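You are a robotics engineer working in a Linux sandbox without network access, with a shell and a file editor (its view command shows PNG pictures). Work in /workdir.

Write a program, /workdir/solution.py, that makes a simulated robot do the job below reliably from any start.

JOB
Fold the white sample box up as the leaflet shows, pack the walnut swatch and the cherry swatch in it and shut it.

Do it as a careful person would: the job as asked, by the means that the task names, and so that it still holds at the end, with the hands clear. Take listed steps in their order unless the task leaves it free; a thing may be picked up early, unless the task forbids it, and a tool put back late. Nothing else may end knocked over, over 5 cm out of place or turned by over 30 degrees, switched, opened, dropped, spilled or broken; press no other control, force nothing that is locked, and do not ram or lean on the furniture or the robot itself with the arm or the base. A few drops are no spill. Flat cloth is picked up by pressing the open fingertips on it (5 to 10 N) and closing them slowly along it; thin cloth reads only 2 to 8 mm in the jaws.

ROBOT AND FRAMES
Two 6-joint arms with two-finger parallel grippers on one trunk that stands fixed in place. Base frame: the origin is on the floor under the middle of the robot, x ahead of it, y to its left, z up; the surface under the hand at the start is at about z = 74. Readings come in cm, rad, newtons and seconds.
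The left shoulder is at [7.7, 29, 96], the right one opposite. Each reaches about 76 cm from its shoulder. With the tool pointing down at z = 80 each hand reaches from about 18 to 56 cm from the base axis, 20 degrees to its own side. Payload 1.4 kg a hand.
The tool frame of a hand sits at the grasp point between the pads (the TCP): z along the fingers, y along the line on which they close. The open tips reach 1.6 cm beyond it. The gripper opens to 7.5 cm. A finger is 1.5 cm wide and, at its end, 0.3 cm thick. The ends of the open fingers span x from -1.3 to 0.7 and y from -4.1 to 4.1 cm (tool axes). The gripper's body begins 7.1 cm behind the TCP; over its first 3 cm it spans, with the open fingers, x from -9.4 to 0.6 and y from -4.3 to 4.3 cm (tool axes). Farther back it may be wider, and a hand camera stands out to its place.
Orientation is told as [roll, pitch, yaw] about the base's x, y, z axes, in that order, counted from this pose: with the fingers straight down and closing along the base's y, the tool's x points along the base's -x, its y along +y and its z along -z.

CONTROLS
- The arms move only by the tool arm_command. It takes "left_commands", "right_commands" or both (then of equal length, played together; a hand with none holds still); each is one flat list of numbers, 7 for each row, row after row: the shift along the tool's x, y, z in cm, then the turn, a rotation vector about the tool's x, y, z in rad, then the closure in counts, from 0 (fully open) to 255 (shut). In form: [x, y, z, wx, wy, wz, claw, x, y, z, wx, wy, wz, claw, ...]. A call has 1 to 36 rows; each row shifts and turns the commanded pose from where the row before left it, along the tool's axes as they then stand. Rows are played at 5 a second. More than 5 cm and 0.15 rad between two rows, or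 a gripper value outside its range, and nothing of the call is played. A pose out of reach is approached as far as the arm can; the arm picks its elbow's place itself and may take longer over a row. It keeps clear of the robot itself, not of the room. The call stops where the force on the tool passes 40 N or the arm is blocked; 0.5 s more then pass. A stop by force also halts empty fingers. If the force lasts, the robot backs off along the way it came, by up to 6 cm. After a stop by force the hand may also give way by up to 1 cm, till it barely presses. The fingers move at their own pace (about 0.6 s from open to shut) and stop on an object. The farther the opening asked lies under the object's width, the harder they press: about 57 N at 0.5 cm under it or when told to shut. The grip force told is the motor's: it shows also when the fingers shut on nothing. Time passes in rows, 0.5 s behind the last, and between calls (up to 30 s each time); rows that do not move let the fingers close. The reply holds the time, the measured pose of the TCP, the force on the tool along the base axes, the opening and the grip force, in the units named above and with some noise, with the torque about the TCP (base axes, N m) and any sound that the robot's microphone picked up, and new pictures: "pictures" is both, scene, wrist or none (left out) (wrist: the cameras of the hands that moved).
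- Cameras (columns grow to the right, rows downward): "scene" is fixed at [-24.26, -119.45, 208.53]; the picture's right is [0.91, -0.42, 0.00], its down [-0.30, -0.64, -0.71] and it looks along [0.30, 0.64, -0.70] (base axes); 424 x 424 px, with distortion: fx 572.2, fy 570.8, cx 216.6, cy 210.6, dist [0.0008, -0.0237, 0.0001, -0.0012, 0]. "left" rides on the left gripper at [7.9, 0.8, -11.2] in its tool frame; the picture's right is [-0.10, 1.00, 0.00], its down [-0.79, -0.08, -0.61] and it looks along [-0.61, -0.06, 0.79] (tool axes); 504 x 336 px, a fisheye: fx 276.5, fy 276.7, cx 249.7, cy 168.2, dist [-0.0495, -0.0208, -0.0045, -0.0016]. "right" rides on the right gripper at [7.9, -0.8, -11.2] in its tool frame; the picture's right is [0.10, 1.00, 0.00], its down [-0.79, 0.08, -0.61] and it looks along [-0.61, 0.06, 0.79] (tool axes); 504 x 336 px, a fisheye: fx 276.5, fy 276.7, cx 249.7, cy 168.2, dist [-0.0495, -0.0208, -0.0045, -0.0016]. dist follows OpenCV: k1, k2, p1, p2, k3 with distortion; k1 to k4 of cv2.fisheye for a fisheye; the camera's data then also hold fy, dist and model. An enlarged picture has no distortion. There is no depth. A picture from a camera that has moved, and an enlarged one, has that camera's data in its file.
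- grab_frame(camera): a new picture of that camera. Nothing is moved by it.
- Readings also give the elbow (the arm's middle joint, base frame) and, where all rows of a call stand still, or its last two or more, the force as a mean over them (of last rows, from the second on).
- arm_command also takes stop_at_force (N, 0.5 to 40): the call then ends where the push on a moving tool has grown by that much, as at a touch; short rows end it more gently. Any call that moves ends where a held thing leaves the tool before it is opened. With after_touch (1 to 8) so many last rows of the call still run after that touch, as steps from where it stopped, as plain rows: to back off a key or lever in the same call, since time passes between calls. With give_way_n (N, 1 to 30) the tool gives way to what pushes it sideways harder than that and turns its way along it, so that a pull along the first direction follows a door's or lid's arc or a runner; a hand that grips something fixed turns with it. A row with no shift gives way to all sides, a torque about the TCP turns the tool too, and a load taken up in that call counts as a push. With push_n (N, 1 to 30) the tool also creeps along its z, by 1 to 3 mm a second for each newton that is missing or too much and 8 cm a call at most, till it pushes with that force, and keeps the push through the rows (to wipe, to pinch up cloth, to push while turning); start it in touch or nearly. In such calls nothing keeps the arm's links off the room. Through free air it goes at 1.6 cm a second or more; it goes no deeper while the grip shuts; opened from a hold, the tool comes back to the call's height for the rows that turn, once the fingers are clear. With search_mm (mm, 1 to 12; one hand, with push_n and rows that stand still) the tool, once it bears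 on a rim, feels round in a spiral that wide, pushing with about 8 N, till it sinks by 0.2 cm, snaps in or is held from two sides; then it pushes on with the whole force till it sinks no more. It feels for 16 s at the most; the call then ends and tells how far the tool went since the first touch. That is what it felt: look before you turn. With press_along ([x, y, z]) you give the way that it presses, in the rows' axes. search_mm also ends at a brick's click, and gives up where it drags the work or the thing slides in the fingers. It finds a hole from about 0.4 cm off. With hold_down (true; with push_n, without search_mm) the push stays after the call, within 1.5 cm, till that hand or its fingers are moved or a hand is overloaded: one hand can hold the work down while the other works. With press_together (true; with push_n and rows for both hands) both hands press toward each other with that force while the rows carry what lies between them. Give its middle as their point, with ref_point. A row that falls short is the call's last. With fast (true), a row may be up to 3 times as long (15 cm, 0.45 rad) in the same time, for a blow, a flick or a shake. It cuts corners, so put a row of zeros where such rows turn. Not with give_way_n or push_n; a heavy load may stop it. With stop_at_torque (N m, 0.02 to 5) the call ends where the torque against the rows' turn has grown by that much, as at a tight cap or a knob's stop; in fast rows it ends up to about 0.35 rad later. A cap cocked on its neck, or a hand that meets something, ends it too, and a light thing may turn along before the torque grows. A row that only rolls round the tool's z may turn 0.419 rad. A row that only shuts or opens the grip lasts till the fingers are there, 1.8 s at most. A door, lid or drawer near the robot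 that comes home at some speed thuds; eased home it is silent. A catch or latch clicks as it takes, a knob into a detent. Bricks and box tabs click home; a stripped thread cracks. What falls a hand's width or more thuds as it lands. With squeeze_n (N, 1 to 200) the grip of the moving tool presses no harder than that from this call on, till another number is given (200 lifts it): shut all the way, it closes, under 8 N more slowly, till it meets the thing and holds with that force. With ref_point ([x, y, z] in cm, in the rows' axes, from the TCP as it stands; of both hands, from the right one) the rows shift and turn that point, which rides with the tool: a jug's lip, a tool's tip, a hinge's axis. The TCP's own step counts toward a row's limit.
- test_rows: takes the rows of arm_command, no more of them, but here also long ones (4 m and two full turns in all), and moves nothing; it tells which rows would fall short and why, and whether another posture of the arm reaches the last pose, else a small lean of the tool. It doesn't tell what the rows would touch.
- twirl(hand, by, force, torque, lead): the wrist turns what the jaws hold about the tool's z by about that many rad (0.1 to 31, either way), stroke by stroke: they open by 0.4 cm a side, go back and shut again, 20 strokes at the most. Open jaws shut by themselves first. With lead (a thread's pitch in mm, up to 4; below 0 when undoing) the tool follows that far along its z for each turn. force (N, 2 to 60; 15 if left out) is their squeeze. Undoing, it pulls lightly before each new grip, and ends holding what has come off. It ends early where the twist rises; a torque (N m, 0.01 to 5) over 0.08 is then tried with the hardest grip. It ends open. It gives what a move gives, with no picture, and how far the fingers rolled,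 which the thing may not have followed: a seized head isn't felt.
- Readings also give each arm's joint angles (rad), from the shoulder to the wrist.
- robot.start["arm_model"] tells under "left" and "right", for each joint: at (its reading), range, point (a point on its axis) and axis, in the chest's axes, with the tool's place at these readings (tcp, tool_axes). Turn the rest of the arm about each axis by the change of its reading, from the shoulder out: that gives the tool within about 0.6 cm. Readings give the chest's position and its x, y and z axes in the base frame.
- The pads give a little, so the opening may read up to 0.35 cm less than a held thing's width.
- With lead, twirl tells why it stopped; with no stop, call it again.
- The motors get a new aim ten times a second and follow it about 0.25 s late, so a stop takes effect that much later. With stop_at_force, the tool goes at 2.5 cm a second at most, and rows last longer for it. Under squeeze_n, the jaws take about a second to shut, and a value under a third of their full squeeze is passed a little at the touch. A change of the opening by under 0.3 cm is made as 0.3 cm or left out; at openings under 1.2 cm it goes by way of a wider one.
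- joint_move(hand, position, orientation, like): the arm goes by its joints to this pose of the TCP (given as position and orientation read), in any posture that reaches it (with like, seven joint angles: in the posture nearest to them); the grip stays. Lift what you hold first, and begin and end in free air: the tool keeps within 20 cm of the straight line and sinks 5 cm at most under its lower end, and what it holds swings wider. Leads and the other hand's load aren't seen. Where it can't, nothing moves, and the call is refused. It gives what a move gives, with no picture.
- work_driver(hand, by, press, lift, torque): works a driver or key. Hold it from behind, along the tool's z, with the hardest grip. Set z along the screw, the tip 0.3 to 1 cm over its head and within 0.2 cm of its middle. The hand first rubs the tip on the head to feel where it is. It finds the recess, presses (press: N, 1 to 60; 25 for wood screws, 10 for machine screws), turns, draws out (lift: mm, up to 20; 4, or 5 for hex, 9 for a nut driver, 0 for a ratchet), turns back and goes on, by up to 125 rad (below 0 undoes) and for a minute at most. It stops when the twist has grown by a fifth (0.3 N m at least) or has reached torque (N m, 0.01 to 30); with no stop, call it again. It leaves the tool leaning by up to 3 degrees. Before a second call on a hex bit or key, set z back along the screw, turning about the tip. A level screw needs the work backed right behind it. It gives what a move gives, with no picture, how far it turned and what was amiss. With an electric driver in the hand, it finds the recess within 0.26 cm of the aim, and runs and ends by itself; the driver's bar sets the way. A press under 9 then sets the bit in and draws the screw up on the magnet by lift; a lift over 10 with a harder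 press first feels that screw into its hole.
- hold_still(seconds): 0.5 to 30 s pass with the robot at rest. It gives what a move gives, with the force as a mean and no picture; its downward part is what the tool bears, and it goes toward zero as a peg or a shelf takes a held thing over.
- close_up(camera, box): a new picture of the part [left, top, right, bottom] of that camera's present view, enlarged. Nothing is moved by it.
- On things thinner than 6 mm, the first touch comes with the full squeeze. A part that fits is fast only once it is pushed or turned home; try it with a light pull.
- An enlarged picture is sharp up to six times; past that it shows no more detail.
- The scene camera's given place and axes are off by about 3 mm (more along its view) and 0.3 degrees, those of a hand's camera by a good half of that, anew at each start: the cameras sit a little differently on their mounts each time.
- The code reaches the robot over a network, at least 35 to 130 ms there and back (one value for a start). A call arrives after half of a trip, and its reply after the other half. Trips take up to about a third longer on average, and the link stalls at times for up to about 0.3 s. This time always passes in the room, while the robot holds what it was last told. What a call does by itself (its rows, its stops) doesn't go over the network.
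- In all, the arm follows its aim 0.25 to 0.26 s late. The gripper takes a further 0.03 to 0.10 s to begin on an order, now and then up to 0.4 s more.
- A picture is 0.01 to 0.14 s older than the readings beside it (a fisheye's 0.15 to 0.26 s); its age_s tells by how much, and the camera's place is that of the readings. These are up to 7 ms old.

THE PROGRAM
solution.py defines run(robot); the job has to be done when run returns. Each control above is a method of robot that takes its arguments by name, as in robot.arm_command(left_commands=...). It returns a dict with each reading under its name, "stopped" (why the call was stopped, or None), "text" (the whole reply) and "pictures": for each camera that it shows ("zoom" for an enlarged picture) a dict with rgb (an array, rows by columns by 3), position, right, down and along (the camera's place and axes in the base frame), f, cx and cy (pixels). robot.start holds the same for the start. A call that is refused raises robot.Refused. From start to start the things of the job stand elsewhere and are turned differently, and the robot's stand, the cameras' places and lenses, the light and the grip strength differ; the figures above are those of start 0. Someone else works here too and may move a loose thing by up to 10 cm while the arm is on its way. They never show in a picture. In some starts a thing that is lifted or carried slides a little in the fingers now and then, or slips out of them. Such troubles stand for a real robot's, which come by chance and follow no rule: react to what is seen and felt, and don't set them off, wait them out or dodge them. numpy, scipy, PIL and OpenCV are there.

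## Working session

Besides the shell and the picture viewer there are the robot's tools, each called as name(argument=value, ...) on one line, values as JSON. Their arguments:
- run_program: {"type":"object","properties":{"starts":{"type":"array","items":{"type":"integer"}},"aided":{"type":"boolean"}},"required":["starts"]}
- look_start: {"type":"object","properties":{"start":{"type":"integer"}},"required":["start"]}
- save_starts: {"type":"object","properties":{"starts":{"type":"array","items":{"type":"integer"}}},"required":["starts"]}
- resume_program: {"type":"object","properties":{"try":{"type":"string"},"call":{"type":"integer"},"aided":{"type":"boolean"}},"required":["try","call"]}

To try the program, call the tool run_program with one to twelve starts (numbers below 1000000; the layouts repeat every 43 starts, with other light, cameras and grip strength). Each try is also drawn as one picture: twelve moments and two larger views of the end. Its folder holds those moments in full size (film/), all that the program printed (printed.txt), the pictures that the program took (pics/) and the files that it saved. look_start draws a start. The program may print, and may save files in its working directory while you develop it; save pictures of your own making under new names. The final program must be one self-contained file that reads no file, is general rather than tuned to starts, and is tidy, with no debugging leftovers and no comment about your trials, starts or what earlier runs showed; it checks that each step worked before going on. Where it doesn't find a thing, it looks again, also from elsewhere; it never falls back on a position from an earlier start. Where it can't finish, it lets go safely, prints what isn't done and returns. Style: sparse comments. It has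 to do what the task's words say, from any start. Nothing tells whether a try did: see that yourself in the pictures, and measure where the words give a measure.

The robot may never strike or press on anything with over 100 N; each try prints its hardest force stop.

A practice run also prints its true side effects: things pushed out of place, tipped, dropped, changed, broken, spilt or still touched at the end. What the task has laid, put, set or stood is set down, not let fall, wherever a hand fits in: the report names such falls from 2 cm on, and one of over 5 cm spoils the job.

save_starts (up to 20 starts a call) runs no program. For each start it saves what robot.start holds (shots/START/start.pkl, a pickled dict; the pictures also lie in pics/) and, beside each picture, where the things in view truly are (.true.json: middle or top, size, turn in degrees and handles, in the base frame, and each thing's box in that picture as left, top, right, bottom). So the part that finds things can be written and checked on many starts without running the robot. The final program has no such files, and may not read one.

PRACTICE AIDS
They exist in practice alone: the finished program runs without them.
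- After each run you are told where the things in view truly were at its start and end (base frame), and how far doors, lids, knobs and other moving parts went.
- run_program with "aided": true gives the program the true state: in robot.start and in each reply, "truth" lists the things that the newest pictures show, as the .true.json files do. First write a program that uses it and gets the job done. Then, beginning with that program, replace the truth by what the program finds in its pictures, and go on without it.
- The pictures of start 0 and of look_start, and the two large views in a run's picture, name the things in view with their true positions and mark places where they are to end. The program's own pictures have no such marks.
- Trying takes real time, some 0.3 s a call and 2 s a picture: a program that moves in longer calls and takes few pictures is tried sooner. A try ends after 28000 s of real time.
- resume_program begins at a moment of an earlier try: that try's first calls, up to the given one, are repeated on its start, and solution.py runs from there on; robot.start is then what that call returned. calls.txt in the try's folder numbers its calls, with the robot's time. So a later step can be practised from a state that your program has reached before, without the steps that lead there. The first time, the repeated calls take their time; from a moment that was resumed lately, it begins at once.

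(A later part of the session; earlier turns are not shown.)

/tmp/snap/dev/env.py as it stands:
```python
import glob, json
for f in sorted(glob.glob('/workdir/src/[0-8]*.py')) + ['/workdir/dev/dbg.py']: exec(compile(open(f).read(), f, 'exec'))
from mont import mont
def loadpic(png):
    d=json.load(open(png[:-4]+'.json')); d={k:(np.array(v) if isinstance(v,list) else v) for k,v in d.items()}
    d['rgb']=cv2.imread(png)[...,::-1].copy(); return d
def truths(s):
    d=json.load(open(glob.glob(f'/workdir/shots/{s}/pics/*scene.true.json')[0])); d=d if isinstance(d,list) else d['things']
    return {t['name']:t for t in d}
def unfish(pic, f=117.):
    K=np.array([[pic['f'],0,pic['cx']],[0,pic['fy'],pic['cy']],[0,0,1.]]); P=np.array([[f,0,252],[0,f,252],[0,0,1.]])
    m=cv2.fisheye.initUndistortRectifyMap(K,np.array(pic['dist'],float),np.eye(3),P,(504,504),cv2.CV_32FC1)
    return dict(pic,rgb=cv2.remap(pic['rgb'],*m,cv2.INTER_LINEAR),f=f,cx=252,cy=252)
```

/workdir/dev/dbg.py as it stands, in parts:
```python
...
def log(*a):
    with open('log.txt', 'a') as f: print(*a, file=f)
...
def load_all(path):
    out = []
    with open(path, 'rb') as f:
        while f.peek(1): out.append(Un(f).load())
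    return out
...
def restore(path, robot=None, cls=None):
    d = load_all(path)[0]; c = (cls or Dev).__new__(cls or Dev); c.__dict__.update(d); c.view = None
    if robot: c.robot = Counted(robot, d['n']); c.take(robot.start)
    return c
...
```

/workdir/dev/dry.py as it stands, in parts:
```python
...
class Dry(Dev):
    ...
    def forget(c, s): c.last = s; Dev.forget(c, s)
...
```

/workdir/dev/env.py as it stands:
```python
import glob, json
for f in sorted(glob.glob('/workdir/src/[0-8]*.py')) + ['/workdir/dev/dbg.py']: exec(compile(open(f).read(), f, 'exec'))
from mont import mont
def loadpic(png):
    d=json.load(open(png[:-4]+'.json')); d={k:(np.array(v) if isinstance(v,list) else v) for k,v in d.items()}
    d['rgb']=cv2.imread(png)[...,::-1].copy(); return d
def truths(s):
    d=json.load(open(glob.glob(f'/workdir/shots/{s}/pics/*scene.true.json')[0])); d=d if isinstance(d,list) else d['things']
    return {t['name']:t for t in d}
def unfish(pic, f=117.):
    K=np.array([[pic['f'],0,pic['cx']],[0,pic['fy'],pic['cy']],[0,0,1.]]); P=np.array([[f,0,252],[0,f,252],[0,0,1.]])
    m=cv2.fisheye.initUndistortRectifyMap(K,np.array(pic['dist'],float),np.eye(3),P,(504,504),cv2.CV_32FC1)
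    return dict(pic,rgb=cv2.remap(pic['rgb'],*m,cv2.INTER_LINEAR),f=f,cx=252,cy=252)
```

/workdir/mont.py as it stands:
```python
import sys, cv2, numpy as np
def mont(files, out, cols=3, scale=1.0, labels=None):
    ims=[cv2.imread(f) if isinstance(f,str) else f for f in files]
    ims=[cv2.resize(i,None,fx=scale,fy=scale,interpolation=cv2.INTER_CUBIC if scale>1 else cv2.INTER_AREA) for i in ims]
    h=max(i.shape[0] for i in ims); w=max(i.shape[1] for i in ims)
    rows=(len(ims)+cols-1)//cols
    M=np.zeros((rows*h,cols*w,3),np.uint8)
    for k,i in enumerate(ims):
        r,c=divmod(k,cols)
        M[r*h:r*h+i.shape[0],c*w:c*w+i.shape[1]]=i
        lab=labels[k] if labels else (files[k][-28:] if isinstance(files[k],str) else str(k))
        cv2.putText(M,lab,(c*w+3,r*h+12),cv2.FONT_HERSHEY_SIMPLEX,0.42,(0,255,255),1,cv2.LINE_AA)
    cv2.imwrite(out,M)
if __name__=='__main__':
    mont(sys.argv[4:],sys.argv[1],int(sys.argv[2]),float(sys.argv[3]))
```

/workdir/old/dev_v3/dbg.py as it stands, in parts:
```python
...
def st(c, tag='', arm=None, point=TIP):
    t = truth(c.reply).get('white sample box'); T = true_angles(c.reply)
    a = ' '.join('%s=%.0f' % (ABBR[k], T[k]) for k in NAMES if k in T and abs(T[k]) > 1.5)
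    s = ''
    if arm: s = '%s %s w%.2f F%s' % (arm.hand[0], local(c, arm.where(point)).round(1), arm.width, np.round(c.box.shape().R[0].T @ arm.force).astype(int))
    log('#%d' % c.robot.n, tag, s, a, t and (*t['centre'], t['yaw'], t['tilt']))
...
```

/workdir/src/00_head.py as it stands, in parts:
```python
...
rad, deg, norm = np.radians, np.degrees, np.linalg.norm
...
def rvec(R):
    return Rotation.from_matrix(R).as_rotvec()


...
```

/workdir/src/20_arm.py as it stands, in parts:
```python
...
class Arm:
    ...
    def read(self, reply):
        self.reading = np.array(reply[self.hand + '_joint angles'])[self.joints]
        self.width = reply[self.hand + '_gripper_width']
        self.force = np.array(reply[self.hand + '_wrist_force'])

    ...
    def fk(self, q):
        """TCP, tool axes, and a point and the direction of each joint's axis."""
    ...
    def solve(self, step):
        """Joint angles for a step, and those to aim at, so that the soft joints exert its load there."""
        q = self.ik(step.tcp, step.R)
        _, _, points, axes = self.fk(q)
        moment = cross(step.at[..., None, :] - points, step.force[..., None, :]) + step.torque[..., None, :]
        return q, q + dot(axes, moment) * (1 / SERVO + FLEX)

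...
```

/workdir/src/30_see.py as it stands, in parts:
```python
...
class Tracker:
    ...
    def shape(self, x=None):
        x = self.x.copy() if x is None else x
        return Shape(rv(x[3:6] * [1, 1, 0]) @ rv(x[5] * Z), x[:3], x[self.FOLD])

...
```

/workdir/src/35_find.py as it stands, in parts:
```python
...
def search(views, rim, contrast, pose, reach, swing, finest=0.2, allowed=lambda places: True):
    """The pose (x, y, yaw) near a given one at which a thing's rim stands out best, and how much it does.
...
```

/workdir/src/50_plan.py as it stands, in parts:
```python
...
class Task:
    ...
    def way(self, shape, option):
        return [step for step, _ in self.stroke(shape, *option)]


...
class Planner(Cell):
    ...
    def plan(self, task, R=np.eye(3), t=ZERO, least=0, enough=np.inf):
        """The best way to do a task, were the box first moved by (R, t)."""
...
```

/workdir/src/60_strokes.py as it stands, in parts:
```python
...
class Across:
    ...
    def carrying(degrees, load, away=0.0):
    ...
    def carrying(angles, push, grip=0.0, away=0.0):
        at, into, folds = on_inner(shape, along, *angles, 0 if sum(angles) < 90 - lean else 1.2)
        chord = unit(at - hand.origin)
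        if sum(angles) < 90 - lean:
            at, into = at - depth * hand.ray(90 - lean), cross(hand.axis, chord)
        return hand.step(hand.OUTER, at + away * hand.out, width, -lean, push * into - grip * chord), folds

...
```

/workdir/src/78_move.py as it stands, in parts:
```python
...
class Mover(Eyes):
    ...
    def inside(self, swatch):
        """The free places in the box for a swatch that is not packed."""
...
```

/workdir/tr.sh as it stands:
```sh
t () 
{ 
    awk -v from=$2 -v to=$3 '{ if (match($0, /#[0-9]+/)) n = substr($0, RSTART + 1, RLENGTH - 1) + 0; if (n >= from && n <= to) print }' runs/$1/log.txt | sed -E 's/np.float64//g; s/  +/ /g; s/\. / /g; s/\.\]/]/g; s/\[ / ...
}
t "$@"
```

```bash
cd /workdir; export OMP_NUM_THREADS=1 OPENBLAS_NUM_THREADS=1; cat > /tmp/t1.py <<'EOF'
exec(open('dev/env.py').read())
for run,n in (('068_start8',741),('068_start8',721),('068_start8',842),('068_start5',800),('068_start15',712),('068_start14',743),('068_start14',727),('068_start12',680),('068_start12',703)):
    c=restore('runs/%s/st/%d.pkl'%(run,n)); left=[s for s in c.swatches if c.inside(s)]; s=min(left,key=lambda s:s.shade); goals=c.inside(s); c.forget(s)
    task=carrying(c.box.shape(),s,goals); p=c.plan(task); st=task.way(c.box.shape(),p.option)
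    print(run,n,s.pose,p.arm.hand,'%.2f'%p.merit,p.option[2:],'table %.2f'%c.table,'q',p.arm.solve(st[2])[0],deg(p.arm.offset))
EOF
python3 - < /tmp/t1.py; ls runs/068_start8/film runs/068_start5/film runs/068_start15/film runs/068_start14/film| tr '\n' ' '
```

```text
068_start8 741 [ 48.42 -37.42   0.  ] right 0.99 (0, 180, 0, (10, 90)) table 73.96 q [-0.22  1.04  1.13  1.01  1.4  -0.22] [-0.52  0.21  0.35  1.56  1.56  3.68]
068_start8 721 [ 32.19 -30.42  38.98] right 1.38 (0, 0, 0, (12, 0)) table 73.96 q [ 0.02  0.35  2.39  0.23  1.44 -0.65] [-0.45  0.27  0.41  1.62  1.55  3.65]
068_start8 842 [ 53.   -21.77 -30.9 ] right 1.25 (0, 180, 0, (10, 90)) table 73.99 q [0.07 1.06 1.1  0.88 1.43 0.61] [-0.65  0.21  0.35  1.72  1.51  3.67]
068_start5 800 [ 50.02 -33.6    0.  ] right 1.49 (0, 0, 0, (12, 0)) table 73.88 q [-0.08  0.87  1.47  0.6   1.55 -0.08] [ 1.06  0.41 -0.54 -3.24 -1.76 -2.09]
068_start15 712 [ 42.4  -32.38 -25.12] right 1.49 (0, 0, 0, (12, 0)) table 73.84 q [-0.08  0.63  1.91  0.4   1.64  0.35] [-1.41  0.86  0.65  2.24  0.99 -1.59]
068_start14 743 [ 50.42 -36.42   0.  ] right 0.74 (0, 180, 0, (10, 90)) table 74.06 q [-0.19  1.13  0.96  1.09  1.4  -0.19] [ 2.34  0.67 -1.06 -0.93  3.34 -1.03]
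068_start14 727 [ 42.6  -27.23  -2.6 ] right 1.45 (0, 0, 0, (12, 0)) table 74.08 q [0.07 0.63 1.9  0.4  1.59 0.11] [ 2.67  0.58 -1.03 -0.74  3.2  -1.16]
068_start12 680 [ 51.4  -36.77   2.6 ] right 1.43 (0, 0, 0, (12, 0)) table 73.96 q [-0.14  0.93  1.34  0.66  1.53 -0.18] [ 3.15  0.39 -0.14 -2.47  2.05 -0.47]
068_start12 703 [ 39.58 -31.42  -5.78] right 0.68 (0, 180, 0, (0, 0)) table 73.96 q [-0.05  0.7   1.82  0.63  1.57  0.05] [ 3.05  0.27 -0.19 -2.42  1.88 -0.53]
runs/068_start14/film: 00_0s.png 01_51s.png 02_96s.png 03_161s.png 04_231s.png 05_323s.png 06_499s.png 07_688s.png 08_894s.png 09_1046s.png 10_1227s.png 11_1382s.png  runs/068_start15/film: 00_0s.png 01_50s.png 02_86s.png 03_155s.png 04_221s.png 05_335s.png 06_463s.png 07_635s.png 08_832s.png 09_1028s.png 10_1206s.png 11_1392s.png  runs/068_start5/film: 00_0s.png 01_51s.png 02_115s.png 03_175s.png 04_244s.png 05_344s.png 06_531s.png 07_737s.png 08_921s.png 09_1079s.png 10_1330s.png 11_1504s.png  runs/068_start8/film: 00_0s.png 01_55s.png 02_117s.png 03_170s.png 04_267s.png 05_380s.png 06_587s.png 07_806s.png 08_1018s.png 09_1191s.png 10_1465s.png 11_1702s.png 
```

```bash
cd /workdir; export OMP_NUM_THREADS=1 OPENBLAS_NUM_THREADS=1; cat > /tmp/t2.py <<'EOF'
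exec(open('dev/env.py').read())
import glob
for d in sorted(glob.glob('runs/068_*'),key=lambda s:int(s.split('start')[1])):
    out=[];last=None;big=[]
    for n in sorted(int(os.path.basename(p)[:-4]) for p in glob.glob(d+'/st/*.pkl')):
        c=restore('%s/st/%d.pkl'%(d,n)); e=[]
        for a in c.arms.values():
            p,R=a.fk(a.aim)[:2]; p2,R2=a.fk(a.reading)[:2]; e.append(norm(p-p2))
        e=np.array(e); big.append(e)
        if last is None and e.max()>1.6 or last is not None and np.abs(e-last).max()>1.6: out.append('%d:%s%s'%(n,e.round(1),''.join(a.hand[0] for a in c.arms.values() if a.adrift))); last=e
    stops=[re.search(r'#(\d+)',l)[1]+('L' if 'left hand' in l else 'R' if 'right hand' in l else 'X')+('s' if 'stopped in' in l else 'r' if 'REFUSED' in l else 'o') for l in open(d+'/log.txt') if '!!' in l and 'heard' not in l and 'left the tool' not in l]
    print(d[9:],'median',np.median(big,0).round(1),' '.join(out[:9]),'\n     ',' '.join(stops[:14]))
EOF
python3 - < /tmp/t2.py; grep -m3 "stopped in" runs/068_start5/log.txt runs/068_start0/log.txt| cut -c1-330
```

```text
start0 median [0.6 0.3] 603:[2.  0.7] 721:[8.6 0.2] 
      273Rs
start5 median [0.3 0.7] 772:[0.4 4.9] 795:[0.2 1.3] 
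      123Ls 763Ls
start6 median [0.5 0.4] 313:[2.4 0.3] 638:[0.4 0.4] 
      305Rs
start7 median [0.2 0.5] 1117:[0.  1.7] 
      697Lo 971Ls 1025Ls
start8 median [0.3 0.6] 388:[2.4 1. ] 404:[0.6 0.1] 
      398Lo 587Ls 596Ro 598Ro 599Xr 602Xr 613Ls
start10 median [0.3 0.4] 329:[1.9 0.6] 422:[3.8 0.3] 453:[5.9 0.1] 494:[4.2 0.2] 522:[0.1 0.2] 
      311Rs 340Rs 372Rs 500Ls 1138Ro 1139Ro 1140Ro 1143Xr
start12 median [0.3 0.4]  
      798Ro 799Ro 802Xr
start13 median [0.3 0.4]  
      126Ro 128Ro 131Lo 141Ro 665Ls 670Ro 856Ls
start14 median [0.4 0.4]  
      
start15 median [0.2 0.6] 683:[0.6 2.5] 
      674Ls
start16 median [0.6 0.4] 388:[1.8 0.3] 
      268Rs 331Rs 366Rs
start17 median [0.5 0.5] 438:[2.1 0.5] 
      
runs/068_start5/log.txt:   !! #123 arm_command stopped in row 3 (left hand): the force on the tool passed its limit at 40 N (the readings are from after the stop); the commanded pose is now the measured one
runs/068_start5/log.txt:   !! #763 arm_command stopped in row 2 (left hand): the force on the tool passed its limit at 40 N (the readings are from after the stop); the commanded pose is now the measured one
runs/068_start0/log.txt:   !! #273 arm_command stopped in row 3 (right hand): the force on the tool passed its limit at 40 N (the readings are from after the stop); the commanded pose is now the measured one
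runs/068_start0/log.txt:   !! #590 arm_command stopped in row 1 (right hand): the held thing left the tool; the commanded pose is now the measured one
```

```bash
cd /workdir; for x in 0:273 5:123 6:305 8:587 8:613 10:311 10:340 10:372 10:500 13:665 15:674 16:268 16:331 16:366; do s=${x%:*}; n=${x#*:}; echo "--- $x"; awk -v n=$n '/^#[0-9]+ [A-Z_]+ .*merit|slide/ {p=$0} / at \[/ {q=$0} $0 ~ "!! #"n" " {print p; print q; print $5,$6,$7,$8,$9; exit}' runs/068_start$s/log.txt | sed -E 's/np.float64//g; s/  +/ /g; s/\. / /g; s/\.\]/]/g; s/\[ /[/g; s/-0 /0 /g' | cut -c1-150; done
```

```text
--- 0:273
 #263 slide [0.78 0.43 0 ] -27
 #257 r at [-9.6 -5.8 3.7] lag [-0.2 0 -0.3] F [2 1 -1] ff [2 0 0] w5.0 (38.2, 9.6, 27.0)
in row 3 (right hand):
--- 5:123
#118 PINCH_UP near side: left ('near side', -5.5, -1, 0) merit 1.50 help None
 #112 l at [7.2 2.8 1.4] lag [-1.1 0.2 -0.4] F [-9 0 -29] ff [-4 0 -25] w3.0 FS=152 FBE=-44 FFE=-44 (34.7, 13.7, 42.0)
in row 3 (left hand):
--- 6:305
 #295 slide [-0.12 2.77 0 ] 15
 #289 r at [9.4 -6.2 2.8] lag [0.3 0.4 0.6] F [-2 0 3] ff [-2 0 0] w5.0 (40.1, 3.4, -29.0)
in row 2 (right hand):
--- 8:587
#581 CARRY_OVER near wing: right ('near wing', 180, 19.3, 1, 28, (12, 32)) merit 0.54 help (('lid', (5.0), 22), 20, 7.5, 330, -14, 330)
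 #567 l at [1.1 3.4 0.4] lag [0.4 0.3 -0.1] F [4 0 -9] ff [4 -1 -9] w5.0 (47.4, -1.5, 16.0)
in row 2 (left hand):
--- 8:613
#608 CARRY_OVER near wing: right ('near wing', 180, 19.3, 1, 28, (24, 24)) merit 0.23 help (('lid', (5.0), 25), 20, 7.5, 300, 0, 300)
 #567 l at [1.1 3.4 0.4] lag [0.4 0.3 -0.1] F [4 0 -9] ff [4 -1 -9] w5.0 (47.4, -1.5, 16.0)
in row 2 (left hand):
--- 10:311
#299 TURN_EAR far front ear: right ('far front ear', -1, 25) merit 1.50 help (('base', -4, (10.0)), 16, 7.5, 60, 0, 60)
 #297 r at [-3.8 -7.5 0.2] lag [-0.6 0.2 0.1] F [-4 2 -7] ff [-3 2 -8] w0.0 (38.6, 0.7, 16.0)
in row 2 (right hand):
--- 10:340
#329 TURN_EAR far front ear: right ('far front ear', -1, 18) merit 1.50 help (('base', -4, (10.0)), 16, 7.5, 60, 0, 60)
 #322 r at [8.6 -6.3 1.8] lag [1.1 0.5 1.6] F [-3 0 8] ff [-2 0 0] w5.0 NBE=101 (33.3, 3.1, 3.0)
in row 2 (right hand):
--- 10:372
#359 TURN_EAR far front ear: right ('far front ear', -1, 32) merit 1.50 help (('base', -4, (10.0)), 16, 7.5, 60, -28, 60)
 #352 r at [9.2 -5.8 2.6] lag [0.5 0 0.8] F [-4 -1 7] ff [-2 0 0] w5.0 NBE=89 FS=89 FFE=62 (30.4, 7.3, 6.0)
in row 2 (right hand):
--- 10:500
#494 LOCK front wall: left (0, -1, -14) merit 1.50 help None
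 #475 r at [2.2 -8 0.2] lag [0 -0.3 0.3] F [0 1 2] ff [0 2 0] w3.9 NFE=90 top=97 inner=46 FFE=90 (30.6, 12.0, -7.0)
in row 3 (left hand):
--- 13:665
#640 CARRY_OVER near wing: left ('near wing', 180, 24.5, 1, 0, (12, 32)) merit 1.17 help (('lid', (1.5), 17), 20, 7.5, 30, 0, 30)
 #664 l at [-9.2 24.9 0.2] lag [2.8 -0.4 0.5] F [21 -8 -37] ff [2 0 -9] w3.0 (34.7, -14.5, -14.0)
in row 1 (left hand):
--- 15:674
#665 SWING back wall: left (0, -90, 48, False) merit 0.53 help (('base', 0, -2), 14, 0.0, 90, 35, 90)
 #656 l at [0.1 5.9 17.1] lag [-0.1 0.2 -0.4] F [0 0 -1] ff [0 -1 -0] w0.0 (45.5, -1.4, 15.0)
in row 2 (left hand):
--- 16:268
#257 TURN_EAR far front ear: right ('far front ear', -1, 18) merit 1.50 help (('base', -4, (10.0)), 16, 7.5, 60, 0, 60)
 #248 r at [10.2 -6.2 3.3] lag [-0.4 0.4 0.1] F [-3 1 -1] ff [-2 0 0] w5.0 (38.9, 4.2, -17.0)
in row 2 (right hand):
--- 16:331
#320 TURN_EAR far front ear: right ('far front ear', -1, 25) merit 1.11 help (('base', -4, (10.0)), 16, 7.5, 0, 0, 0)
 #310 r at [8.7 -6.2 2.5] lag [1 0.4 0.9] F [0 0 3] ff [-2 0 0] w5.0 (38.1, 13.5, -2.0)
in row 2 (right hand):
--- 16:366
#354 TURN_EAR far front ear: right ('far front ear', -1, 32) merit 1.50 help (('base', -4, (10.0)), 16, 7.5, 0, 0, 0)
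 #343 r at [9 -6 2.2] lag [0.8 0.2 1.2] F [-3 -1 7] ff [-2 0 0] w5.0 FFE=54 FS=88 (34.9, 18.2, -3.0)
in row 2 (right hand):
```

```bash
cd /workdir; bash tr.sh 068_start16 257 300 120 | grep -v "^#[0-9]* = " | head -22; echo; bash tr.sh 068_start10 299 316 120 | head -14; echo;  bash tr.sh 068_start13 645 666 120 | tail -12; echo; bash tr.sh 068_start15 642 665 120 | head -12
```

```text
 #257 NARROW FFE [53 85] true [52 85] eye [-3 -16 24] 581/26 529/104* 530/104* 508/94*
#257 TURN_EAR far front ear: right ('far front ear', -1, 18) merit 1.50 help (('base', -4, (10.0)), 16, 7.5, 60, 0, 60)
 #259 look l 153/11 err(-0.2 -1.1 -2) 
 #264 look r 280/31 err(-0.1 -1.0 -2) 
 !! #268 arm_command stopped in row 2 (right hand): the force on the tool passed its limit at 42 N (the readings are fro
 #270 r at [11.7 -11.7 0.1] lag [-0.2 0 1.3] F [-3 -1 5] ff [-2 -1 0] w6.5 FFE=39 FS=84 (38.9, 4.1, -17.0)
 #271 r at [8.5 -12.1 0.5] lag [0.4 0.1 0.9] F [-2 0 6] ff [-2 0 0] w6.1 (38.1, 4.5, -19.0)
 #272 r at [6.6 -9.6 0.7] lag [-0.4 -0.8 0.7] F [-2 -1 8] ff [-1 1 0] w4.5 FFE=45 (38.1, 4.5, -19.0)
 #273 r at [6.4 -7.5 1.8] lag [-1.1 -0.4 -0.4] F [-2 -1 5] ff [0 2 0] w3.5 FFE=62 (38.2, 5.9, -18.0)
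 #274 r at [7.5 -7.1 1.4] lag [-1.7 1.3 0 ] F [-3 2 4] ff [1 1 0] w3.5 FFE=72 FS=89 (38.7, 6.3, -15.0)
 #275 r at [9 -6 1.4] lag [-1.8 1.7 0 ] F [-3 3 2] ff [2 1 0] w3.5 FFE=61 FS=92 (39.3, 6.9, -11.0)
 #276 r at [9.7 -3.3 1.5] lag [-0.9 -0.7 -0.1] F [-3 0 3] ff [2 0 -0] w3.5 FFE=54 (39.3, 8.5, -6.0)
 #279 r at [9.2 -6.3 1.3] lag [0.6 0.5 2.1] F [-3 -1 6] ff [-2 0 0] w5.0 FFE=66 (38.6, 8.8, -8.0)
 #280 r at [9.5 -5.8 2.7] lag [0.3 0 0.7] F [-3 -1 7] ff [-2 0 0] w5.0 FFE=52 FS=87 (38.6, 8.8, -8.0)
 #287 NARROW FFE [46 82] true [45 84] eye [-1 -15 28] 539/75 537/75 537/75 500/141*
#287 TURN_EAR far front ear: right ('far front ear', -1, 25) merit 1.50 help (('base', -4, (10.0)), 16, 7.5, 0, 0, 0)
 #289 look l 333/70 err(-0.2 -1.0 -1) NBE=86/89
 #296 look r 277/41 err(-0.1 -0.9 -2) NBE=86/89
 #300 r at [10.4 -12.2 0.2] lag [1.1 0.5 1.2] F [0 0 1] ff [-2 -1 0] w6.5 NBE=89 NS=86 FFE=39 FS=84 (39.2, 8.9, -6.0)

 #299 look r 210/42 err(-0.8 0.6 1) 
#299 = t=476 inner=12 FS=87 FFE=53 FBE=91 NS=86 NFE=85 NBE=89 (38.5, 0.7, 74.2, 16.0, 0) | est err(-0.8 0.6 1) 
#299 TURN_EAR far front ear: right ('far front ear', -1, 25) merit 1.50 help (('base', -4, (10.0)), 16, 7.5, 60, 0, 60)
 #301 look l 121/13 err(-0.8 0.4 2) 
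 #306 look r 196/125 err(-0.6 0.5 1) NFE=88/85
 !! #311 arm_command stopped in row 2 (right hand): the arm was blocked (hand on something outside); the commanded pose 
 #312 r at [11.2 -12 0.6] lag [0.4 0.3 0.8] F [-2 0 2] ff [-2 -1 -0] w6.5 FFE=46 (38.5, 0.7, 16.0)
 #313 r at [8.4 -11.9 -0.1] lag [0.6 -0.2 1.5] F [-1 0 5] ff [-2 0 -0] w5.9 (37.4, 0.7, 13.0)
 #314 r at [6.4 -9.9 0.7] lag [-0.3 -0.5 0.7] F [-1 0 5] ff [-1 1 0] w4.5 (36.9, 0.9, 12.0)
 #315 r at [6.2 -7.5 0.9] lag [-0.9 -0.4 0.5] F [-2 0 5] ff [0 2 0] w3.5 FFE=50 (36.4, 1.7, 13.0)
 #316 r at [6.9 -5.8 0.9] lag [-1.1 0 0.5] F [-2 0 6] ff [1 1 0] w3.5 FFE=52 (35.9, 2.9, 15.0)

 #655 l at [-11.9 24.7 2.3] lag [0.6 -0.2 0.3] F [4 0 2] ff [3 0 1] w4.0 NW=44 (34.7, -14.5, -13.0)
 #656 l at [-11.8 24.7 2.2] lag [1.6 -0.2 0.4] F [8 -1 -3] ff [5 0 2] w3.4 (34.7, -14.4, -14.0)
 #657 l at [-9.7 24.7 2.7] lag [0.1 -0.2 0 ] F [9 -2 -5] ff [5 0 0] w3.1 NW=79 (34.7, -14.5, -14.0)
 #658 l at [-9.2 24.7 2.8] lag [0.2 -0.2 0 ] F [11 -3 -9] ff [5 0 -1] w3.1 NW=90 (34.7, -14.5, -14.0)
 #659 l at [-8.3 24.6 2.7] lag [-0.1 -0.1 -0.1] F [10 -2 -9] ff [5 0 -2] w3.1 NW=109 (34.7, -14.5, -14.0)
 #660 l at [-8.6 24.8 1.9] lag [0.8 -0.3 0.4] F [8 -2 -9] ff [4 0 -3] w3.0 (34.7, -14.5, -14.0)
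 #661 l at [-9.2 24.8 1 ] lag [2 -0.3 0.9] F [9 -3 -12] ff [3 0 -4] w3.1 NW=86 (34.7, -14.5, -14.0)
 #662 l at [-9.2 25 0.1] lag [2.5 -0.5 1.5] F [8 -1 -9] ff [3 0 -5] w3.1 NW=64 (34.7, -14.5, -14.0)
 #663 l at [-9.3 25 0.1] lag [2.8 -0.5 1.1] F [14 -4 -20] ff [3 0 -6] w3.1 (34.7, -14.5, -14.0)
 #664 l at [-9.2 24.9 0.2] lag [2.8 -0.4 0.5] F [21 -8 -37] ff [2 0 -9] w3.0 (34.7, -14.5, -14.0)
 !! #665 arm_command stopped in row 1 (left hand): the force on the tool passed its limit at 48 N (the readings are from
#665 TROUBLE Trouble('an arm was stopped') t=1152 front=89 top=93 inner=86 tuck=52 FS=90 FFE=90 FBE=90 FW=92 NS=90 NFE=9

 #643 look r 155/24 err(-0.4 -1.1 -2) NFE=93/90 top=87/90
 #648 look l 199/123 err(-0.9 -0.8 -2) NFE=93/90 tuck=54/61 top=87/90
 #650 l at [0.2 25.4 3 ] lag [-0.2 0.5 -1.8] F [0 -1 -5] ff [0 0 0] w0.0 back=3 lid=-4 tuck=132 (45.5, -1.4, 15.0)
 #651 l at [0.2 25.1 4.7] lag [-0.2 -0.5 0.7] F [-1 -1 -1] ff [0 0 0] w0.0 lid=-1 tuck=130 (45.5, -1.4, 15.0)
 #652 l at [0.1 21.6 9.9] lag [-0.1 0.3 0.1] F [-1 1 1] ff [0 -1 1] w0.0 lid=0 tuck=69 (45.5, -1.4, 15.0)
 #653 l at [-0.4 18 13.5] lag [0.4 0.4 -0.2] F [0 1 -0] ff [0 -1 1] w0.0 back=8 (45.5, -1.4, 15.0)
 #654 l at [-0.2 14.4 15.5] lag [0.2 0.2 0.1] F [0 1 0] ff [0 -1 0] w0.0 (45.5, -1.4, 15.0)
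 #655 l at [0.1 10 17.5] lag [-0.1 0.3 -0.8] F [0 0 -0] ff [0 -1 0] w0.0 (45.5, -1.4, 15.0)
 #656 l at [0.1 5.9 17.1] lag [-0.1 0.2 -0.4] F [0 0 -1] ff [0 -1 -0] w0.0 (45.5, -1.4, 15.0)
 #662 NARROW back [10 -1 54] true [8 0 69] eye [-2 22 31] 571/116 591/107* 553/123 567/118
 #665 NARROW back [7 1 68] true [8 0 69] eye [-19 20 20] 747/153 730/174 750/151 727/175
#665 = t=1059 front=89 top=90 inner=89 back=8 tuck=69 FS=89 FFE=90 FBE=88 FW=93 NS=89 NFE=90 NBE=86 NW=89 (45.5, -1.4, 7
```

```bash
cd /workdir; export OMP_NUM_THREADS=1 OPENBLAS_NUM_THREADS=1; cat dev/m2.py; python3 - runs/068_start15/st/515.pkl "sweeping(shape,'near wing',180)" -105 -90 -75 -60 -45 -30 < dev/m2.py; python3 - runs/068_start15/st/515.pkl "sweeping(shape,'near wing',180)" -15 0 15 30 45 60 < dev/m2.py
```

```text
exec(open('dev/env.py').read())
# merit map: STATE 'expr for task(s)' yaws...
c = restore(sys.argv[1]); shape = c.box.shape()
if os.environ.get('PRE'): exec(os.environ['PRE'])
tasks = eval(sys.argv[2]); tasks = tasks if isinstance(tasks, list) else [tasks]
if not os.environ.get('KEEP'): c.things = {}
ys = np.arange(-18, 19, 4.); xs = np.arange(29, 48, 2.); rows = [[] for _ in xs]
for yaw in map(float, sys.argv[3:]):
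    for row, x in zip(rows, xs):
        row.append(''.join('%2d' % min(10 * m, 15) if (m := c.ease(tasks, 0.05, *motion(shape.t[0], np.array([x, y, shape.t[0, 2]]) - shape.t[0], yaw - c.box.pose[2]), 1.2)) > 0 else ' .' for y in ys))
print('   ', ' | '.join('%-20s' % ('yaw ' + y) for y in sys.argv[3:]))
for x, row in zip(xs, rows): print('%2d ' % x, ' | '.join(row))
    yaw -105             | yaw -90              | yaw -75              | yaw -60              | yaw -45              | yaw -30             
29   .1010121210 910 4 . |  9121212121111 7 . . | 121212121212 0 . . . | 1212121211 3 . . . . | 12121212 7 . . . . . | 12121210 7 . . . . .
31   . 9101012 7 9 5 3 . | 1012121210 811 1 . . | 1212121212 4 . . . . | 12121212 6 . . . . . | 121212 7 . . . . . . | 121212 8 4 . . . . .
33   . . 9 9 9 9 7 4 . . |  9 91212 811 1 . . . | 12121212 7 1 . . . . | 121212 6 . . . . . . | 1212 8 7 . . . . . . | 121212 7 . . . . . .
35   . . 4 8 7 7 5 3 . . |  7 9 910 5 . . . . . | 121212 9 3 . . . . . | 1212 7 3 . . . . . . | 1211 7 . . . . . . . | 121210 0 . . . . . .
37   . . . 6 5 5 5 . . . |  . 8 8 6 3 . . . . . |  81210 . . . . . . . |  7 7 . . . . . . . . | 12 8 3 . . . . . . . | 1212 8 . . . . . . .
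39   . . . . 2 5 . . . . |  . . 5 3 . . . . . . |  3 3 . . . . . . . . |  5 1 . . . . . . . . | 10 7 . . . . . . . . | 1211 . . . . . . . .
41   . . . . . . . . . . |  . . . . . . . . . . |  . . . . . . . . . . |  1 . . . . . . . . . |  7 . . . . . . . . . |  9 0 . . . . . . . .
43   . . . . . . . . . . |  . . . . . . . . . . |  . . . . . . . . . . |  . . . . . . . . . . |  . . . . . . . . . . |  7 . . . . . . . . .
45   . . . . . . . . . . |  . . . . . . . . . . |  . . . . . . . . . . |  . . . . . . . . . . |  . . . . . . . . . . |  . . . . . . . . . .
47   . . . . . . . . . . |  . . . . . . . . . . |  . . . . . . . . . . |  . . . . . . . . . . |  . . . . . . . . . . |  . . . . . . . . . .
    yaw -15              | yaw 0                | yaw 15               | yaw 30               | yaw 45               | yaw 60              
29   . . . . . . . . . . |  . . . . . . . . . . |  . . . . . . . . . . |  . . . . . . . . . . |  . . . . . . . . . . |  . . . . . . . . . .
31  10101010 3 . . . . . |  . . . . . . . . . . |  . . . . . . . . . . |  . . . . . . . . . . |  . . . . . . . . . . |  . . . . . . . . . .
33  12121212 3 3 . . . . |  . . . . . . . . . . |  . . . . . . . . . . |  . . . . . . . . . . |  . . . . . . . . . . |  . . . . . . . . . .
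35  121112 7 7 7 . . . . |  . . . . . . . . . . |  . . . . . . . . . . |  . . . . . . . . . . |  . . . . . . . . . . |  . . . . . . . . . .
37  111011 5 6 6 . . . . |  . . . . . . . . . . |  . . . . . . . . . . |  . . . . . . . . . . |  . . . . . . . . . . |  . . . . . . . . . .
39  1012 7 4 4 4 . . . . |  3 1 1 6 5 3 3 . . . |  . . . . . . . . . . |  . . . . . . . . . . |  . . . . . . . . . . |  . . . . . . . . . .
41  10 7 1 4 4 4 . . . . |  . 0 1 8 7 5 5 . . . |  . . . . . . . . . . |  . . . . . . . . . . |  . . . . . . . . . . |  . . . . . . . . . .
43   8 7 2 3 3 . . . . . |  0 . . 7 2 3 4 . . . |  . . . . . . . . . . |  . . . . . . . . . . |  . . . . . . . . . . |  . . . . . . . . . .
45   7 1 3 3 3 . . . . . |  . . . 5 2 2 . . . . |  7 7 7 7 7 7 7 2 . . |  5 5 5 5 . . . . . . |  . . . . . . . . . . |  . . . . . . . . . .
47   . . . . . . . . . . |  0 . . 7 3 1 . . . . |  5 4 5 8 8 8 7 . . . |  6 5 5 5 2 . . . . . |  5 5 5 5 5 5 5 5 5 0 |  5 5 5 5 5 5 5 5 5 4
```

```bash
cd /workdir; bash tr.sh 068_start14 577 605 115 | grep -E " at |CARRY|look"; bash tr.sh 068_start15 520 545 115 | grep -E " at |CARRY|look" | tail -n +4;  bash tr.sh 068_start14 515 533 115 | grep -E " at |CARRY|look"; sh lg4.sh 068_start6 440 | head -20
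```

```text
#577 CARRY_OVER near wing: right ('near wing', 180, 19.3, -1, 0, (12, 32)) merit 0.84 help (('lid', (5.0), 25), 20,
 #579 look l 277/21 err(0.1 1.0 1) inner=91/94
 #583 look r 178/52 err(-0.1 1.1 1) inner=91/94
 #587 r at [-12.9 19.4 0.4] lag [0 -0.1 -0.1] F [4 0 -0] ff [4 0 -0] w5.2 NW=15 (49.0, -6.1, 31.0)
 #588 r at [-12.8 19.5 0.6] lag [0.3 -0.2 0.6] F [4 -1 3] ff [4 0 0] w5.2 NW=19 (49.0, -6.1, 31.0)
 #589 r at [-12.2 19.4 1.7] lag [0.2 -0.1 0.2] F [4 -1 3] ff [4 0 1] w4.6 NW=37 (49.1, -6.1, 31.0)
 #590 r at [-12 19.2 1.9] lag [0.8 0.1 0.7] F [3 -2 5] ff [3 0 1] w4.0 NW=39 (49.3, -6.0, 31.0)
 #591 r at [-10.8 19.3 3 ] lag [0.6 0 -0.4] F [7 0 -1] ff [5 0 2] w3.4 NW=63 (49.4, -6.0, 32.0)
 #592 r at [-8.6 19.3 3.3] lag [-1 0 -0.6] F [6 0 -1] ff [5 0 0] w3.0 NW=99 (49.4, -6.0, 32.0)
 #593 r at [-8.1 19.3 3.3] lag [-0.9 0 -0.5] F [5 0 -2] ff [5 0 -1] w3.0 NW=107 (49.4, -6.0, 32.0)
 #594 r at [-7.9 19.3 3.2] lag [-0.4 0 -0.5] F [4 0 -4] ff [5 0 -2] w3.0 NW=111 (49.4, -6.0, 32.0)
 #595 r at [-8.5 19.1 2 ] lag [0.8 0.2 0.3] F [4 0 -5] ff [4 0 -3] w3.0 NW=106 (49.4, -6.0, 32.0)
 #596 r at [-8.9 19.3 1.1] lag [1.7 0 0.8] F [5 1 -6] ff [3 0 -4] w3.0 NW=98 (49.4, -6.0, 32.0)
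 #597 r at [-9.1 19.1 0 ] lag [2.4 0.2 1.7] F [6 0 -6] ff [3 0 -5] w3.0 NW=65 (49.4, -6.0, 32.0)
 #598 r at [-9.1 19.1 0 ] lag [2.6 0.2 1.2] F [9 1 -10] ff [3 0 -6] w3.0 (49.4, -6.0, 32.0)
 #599 r at [-9.1 19.1 0 ] lag [2.7 0.2 0.7] F [13 3 -18] ff [2 0 -9] w3.0 (49.4, -6.0, 32.0)
 #600 r at [-9.1 19 -0.1] lag [2.8 0.3 0.6] F [16 4 -26] ff [2 0 -12] w3.0 (49.4, -6.0, 32.0)
 #528 r at [-12.3 19.2 1.5] lag [0.3 0.1 0.4] F [4 0 2] ff [4 0 1] w4.6 NW=26 (45.5, -1.5, 15.0)
 #529 r at [-12.2 19.1 1.8] lag [0.9 0.2 0.8] F [3 -1 4] ff [3 0 1] w4.0 NW=32 (45.5, -1.5, 15.0)
 #530 r at [-11.7 19.1 2.5] lag [1.2 0.2 0.6] F [4 -1 4] ff [3 0 1] w3.4 NW=44 (45.5, -1.5, 15.0)
 #531 r at [-8.9 19.2 3.6] lag [-0.7 0.1 -0.8] F [5 0 0] ff [5 0 0] w2.9 NW=92 (45.5, -1.5, 15.0)
 #532 r at [-5 19.7 5.1] lag [-4 -0.4 -2.3] F [1 0 -2] ff [5 0 -1] w2.9 NW=45 (45.5, -1.5, 15.0)
 #533 r at [-7.3 18.4 2.2] lag [-1 0.9 0.4] F [0 0 -1] ff [5 0 -2] w2.9 (45.5, -1.5, 15.0)
 #534 r at [-7.6 18.9 2 ] lag [-0.2 0.4 0.3] F [0 0 -1] ff [4 0 -3] w2.9 (45.5, -1.5, 15.0)
 #535 r at [-7.6 18.9 1.4] lag [0.3 0.4 0.5] F [0 1 -2] ff [3 0 -4] w2.9 (45.5, -1.5, 15.0)
 #536 r at [-7 18.8 0.8] lag [0.3 0.5 0.8] F [1 0 -2] ff [3 0 -5] w2.9 (45.5, -1.5, 15.0)
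 #537 r at [-7.2 18.5 0.1] lag [0.7 0.8 1.1] F [1 1 -2] ff [3 0 -6] w2.9 (45.5, -1.5, 15.0)
 #538 r at [-7.1 18.4 0.1] lag [0.7 0.9 0.6] F [1 1 -5] ff [2 0 -9] w2.9 (45.5, -1.5, 15.0)
 #539 r at [-7.1 18.5 0 ] lag [0.8 0.8 0.6] F [2 1 -9] ff [2 0 -12] w2.9 (45.5, -1.5, 15.0)
 #515 look l 155/8 err(-0.2 1.0 1) inner=91/94
 #519 l at [12.5 24.7 0 ] lag [0.3 -0.2 0.2] F [-4 0 0] ff [-4 0 -0] w5.1 FW=18 (45.3, 4.7, 41.0)
 #520 l at [12.3 24.7 0.6] lag [0.2 -0.2 0.5] F [-4 0 4] ff [-4 0 0] w5.1 FW=27 (45.3, 4.7, 41.0)
 #521 l at [11.5 24.7 1.8] lag [0.4 -0.2 0.1] F [-3 0 5] ff [-4 0 1] w4.5 FW=47 (45.3, 4.7, 41.0)
 #522 l at [11.2 24.6 2.6] lag [0 -0.1 -0.1] F [-3 0 4] ff [-3 0 1] w3.9 FW=55 (45.3, 4.7, 41.0)
 #523 l at [10.3 24.7 3.1] lag [-0.2 -0.2 -0.5] F [-5 -1 0] ff [-5 0 2] w3.4 FW=69 (45.3, 4.7, 41.0)
 #524 l at [9.9 24.6 3 ] lag [-0.4 -0.1 -0.3] F [-6 -1 -2] ff [-5 0 0] w3.0 FW=75 (45.3, 4.7, 41.0)
 #525 l at [9.4 24.5 2.8] lag [-0.4 0 0 ] F [-6 -1 -2] ff [-5 0 -1] w3.0 FW=85 (45.3, 4.7, 41.0)
 #526 l at [8.3 24.5 2.6] lag [0.1 0 0 ] F [-5 -1 -3] ff [-5 0 -2] w3.0 FW=109 (45.3, 4.7, 41.0)
 #527 l at [7.4 24.5 2.1] lag [0.4 0 0.2] F [-4 0 -3] ff [-4 0 -3] w3.0 FW=129 (45.3, 4.7, 41.0)
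 #528 l at [7.1 24.5 1.9] lag [0.2 0 0 ] F [-3 0 -4] ff [-3 0 -4] w3.0 FW=138 (45.3, 4.7, 41.0)
 #529 l at [6.6 24.5 1.3] lag [0.1 0 0.3] F [-2 0 -4] ff [-3 0 -5] w3.0 FW=152 (45.3, 4.7, 41.0)
 #530 l at [6.4 24.5 0.9] lag [0 0 0.2] F [-2 0 -4] ff [-3 0 -6] w3.0 FW=162 (45.3, 4.7, 41.0)
 #531 l at [6.4 24.5 0.5] lag [-0.1 0 0.2] F [-1 0 -7] ff [-2 0 -9] w2.9 FW=172 (45.3, 4.7, 41.0)
 #532 l at [6.5 24.4 0.4] lag [-0.1 0.1 0.1] F [-2 0 -10] ff [-2 0 -12] w2.9 (45.3, 4.7, 41.0)
#453 = inner=17 front=47 top=36 (40 6 -19)
#453 ROLL_OVER front wall: right (0, -1, 0) 0.98
#482 = inner=103 FS=90 NS=90 front=90 top=76 (40 6 -19)
#482 LOCK front wall: left (0, -1, 0) 1.50
 !! #492 heard: click, click
#507 = inner=85 top=94 (41 5 -19)
#507 MOVE [ 40.05 4.97 -19.06] -> [41. -6. 15.]
#622 =  (42 -6 10)
#622 PINCH_UP far wing: left (21, 1, -14) 1.01
#638 =  (42 -7 10)
#638 PINCH_UP far wing: left (22.8, 1, -14) 0.94
#654 =  (41 -8 11)
#654 PINCH_UP far wing: left (21, 1, -14) 1.26
#670 =  (40 -9 12)
#670 PINCH_UP far wing: left (22.8, 1, -14) 1.37
#686 =  (40 -10 13)
#686 PINCH_UP far wing: left (22.8, 1, -14) 1.50
#701 =  (39 -11 13)
GAVE UP in wings the far wing would not stay folded  (39 -11 13)
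END  (39 -11 13)
```

```bash
cd /workdir; export OMP_NUM_THREADS=1 OPENBLAS_NUM_THREADS=1; bash tr.sh 068_start6 615 656 150 | grep -v " at \[" | cut -c1-150 | grep -v "^#[0-9]* = "; cat > /tmp/t3.py <<'EOF'
exec(open('dev/env.py').read())
R=load_all('runs/068_start6/looks.pkl')
for r in R:
    if r['n']>300 and r['arm'].hand=='left' and not r.get('narrow'):
        a=r['arm']; p,A=a.fk(a.aim)[:2]; p2,B=a.fk(a.reading)[:2]
        if r['n']>480: print(r['n'],(p-p2).round(1),deg(rvec(A@B.T)).round(0),end='; ')
EOF
python3 - < /tmp/t3.py
```

```text
 #616 look r 136/33 err(-0.8 0.1 -0) top=88/94 inner=91/85
 #622 look r 119/12 err(-1.0 0.1 0) top=88/94 inner=91/85
#622 PINCH_UP far wing: left ('far wing', 21, 1, -14) merit 1.01 help None
 #625 look l 220/95 err(-0.8 0.0 -0) top=88/94 inner=91/85
 #638 NARROW FW [2] true [-0] eye [-5 8 24] 334/9 333/11
#638 PINCH_UP far wing: left ('far wing', 22.8, 1, -14) merit 0.94 help None
 #641 look l 217/99 err(-0.8 0.2 0) top=88/94 inner=91/85
 #654 NARROW FW [2] true [-0] eye [-5 8 23] 331/10 334/10
#654 PINCH_UP far wing: left ('far wing', 21, 1, -14) merit 1.26 help None
485 [-1.4  0.3 -3.3] [3. 4. 0.]; 506 [-0.3  0.  -2.3] [2. 3. 0.]; 509 [-1.5  0.3 -3. ] [ 2.  5. -0.]; 525 [-1.5  0.7 -3. ] [ 2.  4. -0.]; 541 [-1.7  0.4 -3. ] [ 2.  4. -0.]; 555 [-1.3  0.4 -2.7] [ 2.  4. -0.]; 570 [-1.7  0.5 -2.6] [ 2.  5. -0.]; 583 [-1.6  0.5 -2.7] [ 2.  5. -0.]; 597 [-1.5  0.5 -1.4] [ 2.  3. -1.]; 611 [-1.4  0.6 -2.4] [2. 4. 0.]; 625 [-1.7  0.5 -3.1] [ 3.  4. -1.]; 641 [-1.5  0.6 -3. ] [ 3.  4. -1.]; 657 [-1.4  0.7 -2.8] [ 3.  5. -1.]; 673 [-1.4  0.5 -2.8] [ 3.  4. -1.]; 689 [-1.6  0.8 -3. ] [ 3.  5. -1.]; 
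```

```bash
cd /workdir; for s in 10 16 17; do grep -E "TURN_EAR|^#[0-9]+ =" runs/068_start$s/log.txt | grep -A1 TURN_EAR | sed -E "s/np.float64//g; s/ help .*//; s/\| est.*//; s/TURN_EAR //; s/\('[a-z ]+', /(/; s/ = t=[0-9]+ inner=[0-9]+//" | paste - - | cut -c1-170 | head -7; echo; done; bash tr.sh 068_start16 225 250 115 | grep -E " at |TURN"
```

```text
#173 near back ear: left (-1, 25) merit 1.50	#201 FS=86 FFE=-37 FBE=-37 NS=86 NFE=-24 NBE=89 (40.6, -2.2, 74.2, 12.0, 0) 
#201 far back ear: left (-1, 18) merit 1.50	#228 FS=87 FFE=-37 FBE=91 NS=86 NFE=-24 NBE=89 (40.6, -2.2, 74.2, 12.0, 0) 
#228 near front ear: right (1, 15) merit 1.50	#254 FS=87 FFE=-37 FBE=91 NS=86 NFE=85 NBE=89 (40.6, -2.2, 74.2, 11.0, 0) 
#254 far front ear: right (-1, 18) merit 1.50	#283 FS=88 FFE=53 FBE=91 NS=86 NFE=85 NBE=89 (41.7, -0.4, 74.2, 21.0, 0) 
--	#299 far front ear: right (-1, 25) merit 1.50
#329 FS=87 FFE=46 FBE=92 NS=84 NFE=85 NBE=90 (33.4, 2.9, 74.2, 3.0, 0) 	#329 far front ear: right (-1, 18) merit 1.50
#359 FS=88 FFE=53 FBE=92 NS=83 NFE=85 NBE=89 (30.4, 7.3, 74.1, 6.0, 0) 	#359 far front ear: right (-1, 32) merit 1.50

#173 near back ear: left (1, 24) merit 1.50	#199 FS=86 FFE=-36 FBE=-36 NS=88 NFE=-32 NBE=86 (36.9, 3.2, 74.2, -27.0, 0) 
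#199 far back ear: left (-1, 25) merit 0.74	#228 FS=86 FFE=-36 FBE=91 NS=88 NFE=-32 NBE=86 (36.9, 3.2, 74.2, -27.0, 0) 
#228 far front ear: right (-1, 18) merit 1.50	#257 FS=85 FFE=52 FBE=91 NS=87 NFE=-32 NBE=86 (38.9, 4.2, 74.2, -17.0, 0) 
#257 far front ear: right (-1, 18) merit 1.50	#287 FS=84 FFE=45 FBE=91 NS=86 NFE=-32 NBE=89 (39.2, 8.9, 74.2, -6.0, 0) 
#287 far front ear: right (-1, 25) merit 1.50	#320 FS=82 FFE=47 FBE=91 NS=86 NFE=-32 NBE=89 (38.9, 13.7, 74.1, 0.0, 0) 
#320 far front ear: right (-1, 25) merit 1.11	#354 FS=82 FFE=52 FBE=92 NS=86 NFE=-32 NBE=88 (35.0, 18.1, 74.2, -4.0, 0) 
#354 far front ear: right (-1, 32) merit 1.50	#388 FS=85 FFE=52 FBE=92 NS=86 NFE=-32 NBE=88 (31.0, 22.4, 74.2, -9.0, 0) 

#209 far back ear: left (-1, 18) merit 1.50	#235 FS=87 FFE=-38 FBE=92 NS=86 NFE=-20 NBE=-24 (34.6, 10.7, 74.2, 28.0, 0) 
#235 near front ear: right (1, 15) merit 1.50	#263 FS=87 FFE=-38 FBE=92 NS=86 NFE=87 NBE=-24 (34.6, 10.8, 74.2, 28.0, 0) 
--	#291 near back ear: left (-1, 18) merit 0.72
#318 FS=87 FFE=-38 FBE=92 NS=86 NFE=87 NBE=90 (38.0, 9.8, 74.2, 4.0, 0) 	#318 far front ear: right (-1, 25) merit 1.50
#347 FS=88 FFE=87 FBE=92 NS=86 NFE=87 NBE=90 (38.0, 9.7, 74.1, 4.0, 0) 	

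#228 TURN_EAR far front ear: right ('far front ear', -1, 18) merit 1.50 help (('base', -4, (10.0)), 16, 7.5, 60, 0,
 #238 r at [10.4 -12.2 0.5] lag [1.2 0.5 0.9] F [0 0 1] ff [-2 -1 -0] w6.6 front=0 back=0 FFE=-6 FS=86 (36.9, 3.2, 
 #239 r at [8.5 -12 1.1] lag [0.4 -0.1 0.3] F [0 0 1] ff [-2 0 -0] w6.0 FFE=16 (36.9, 3.2, -27.0)
 #240 r at [6.6 -9.9 1.4] lag [-0.5 -0.5 0 ] F [0 1 1] ff [-1 1 -0] w4.5 FFE=53 (36.9, 3.2, -27.0)
 #241 r at [6 -8.1 2.1] lag [-0.7 0.1 -0.7] F [0 2 -2] ff [0 2 -0] w3.5 back=2 FFE=104 (36.9, 3.2, -27.0)
 #242 r at [6.7 -9.1 1.3] lag [-0.9 3.3 0.1] F [0 6 -4] ff [1 1 0] w3.6 back=0 FFE=91 FS=92 (37.3, 3.4, -25.0)
 #243 r at [8.7 -7.4 1.4] lag [-1.6 3.1 0 ] F [0 7 -5] ff [2 1 0] w3.7 (38.4, 4.0, -19.0)
 #244 r at [9.6 -6.7 1.3] lag [-0.8 2.7 0.1] F [0 7 -5] ff [2 0 0] w3.7 (38.9, 4.2, -17.0)
 #247 r at [10.6 -5.9 3.5] lag [-0.8 0.1 -0.1] F [-2 1 -1] ff [-2 0 0] w5.0 FFE=65 (38.9, 4.2, -17.0)
 #248 r at [10.2 -6.2 3.3] lag [-0.4 0.4 0.1] F [-3 1 -1] ff [-2 0 0] w5.0 (38.9, 4.2, -17.0)
```

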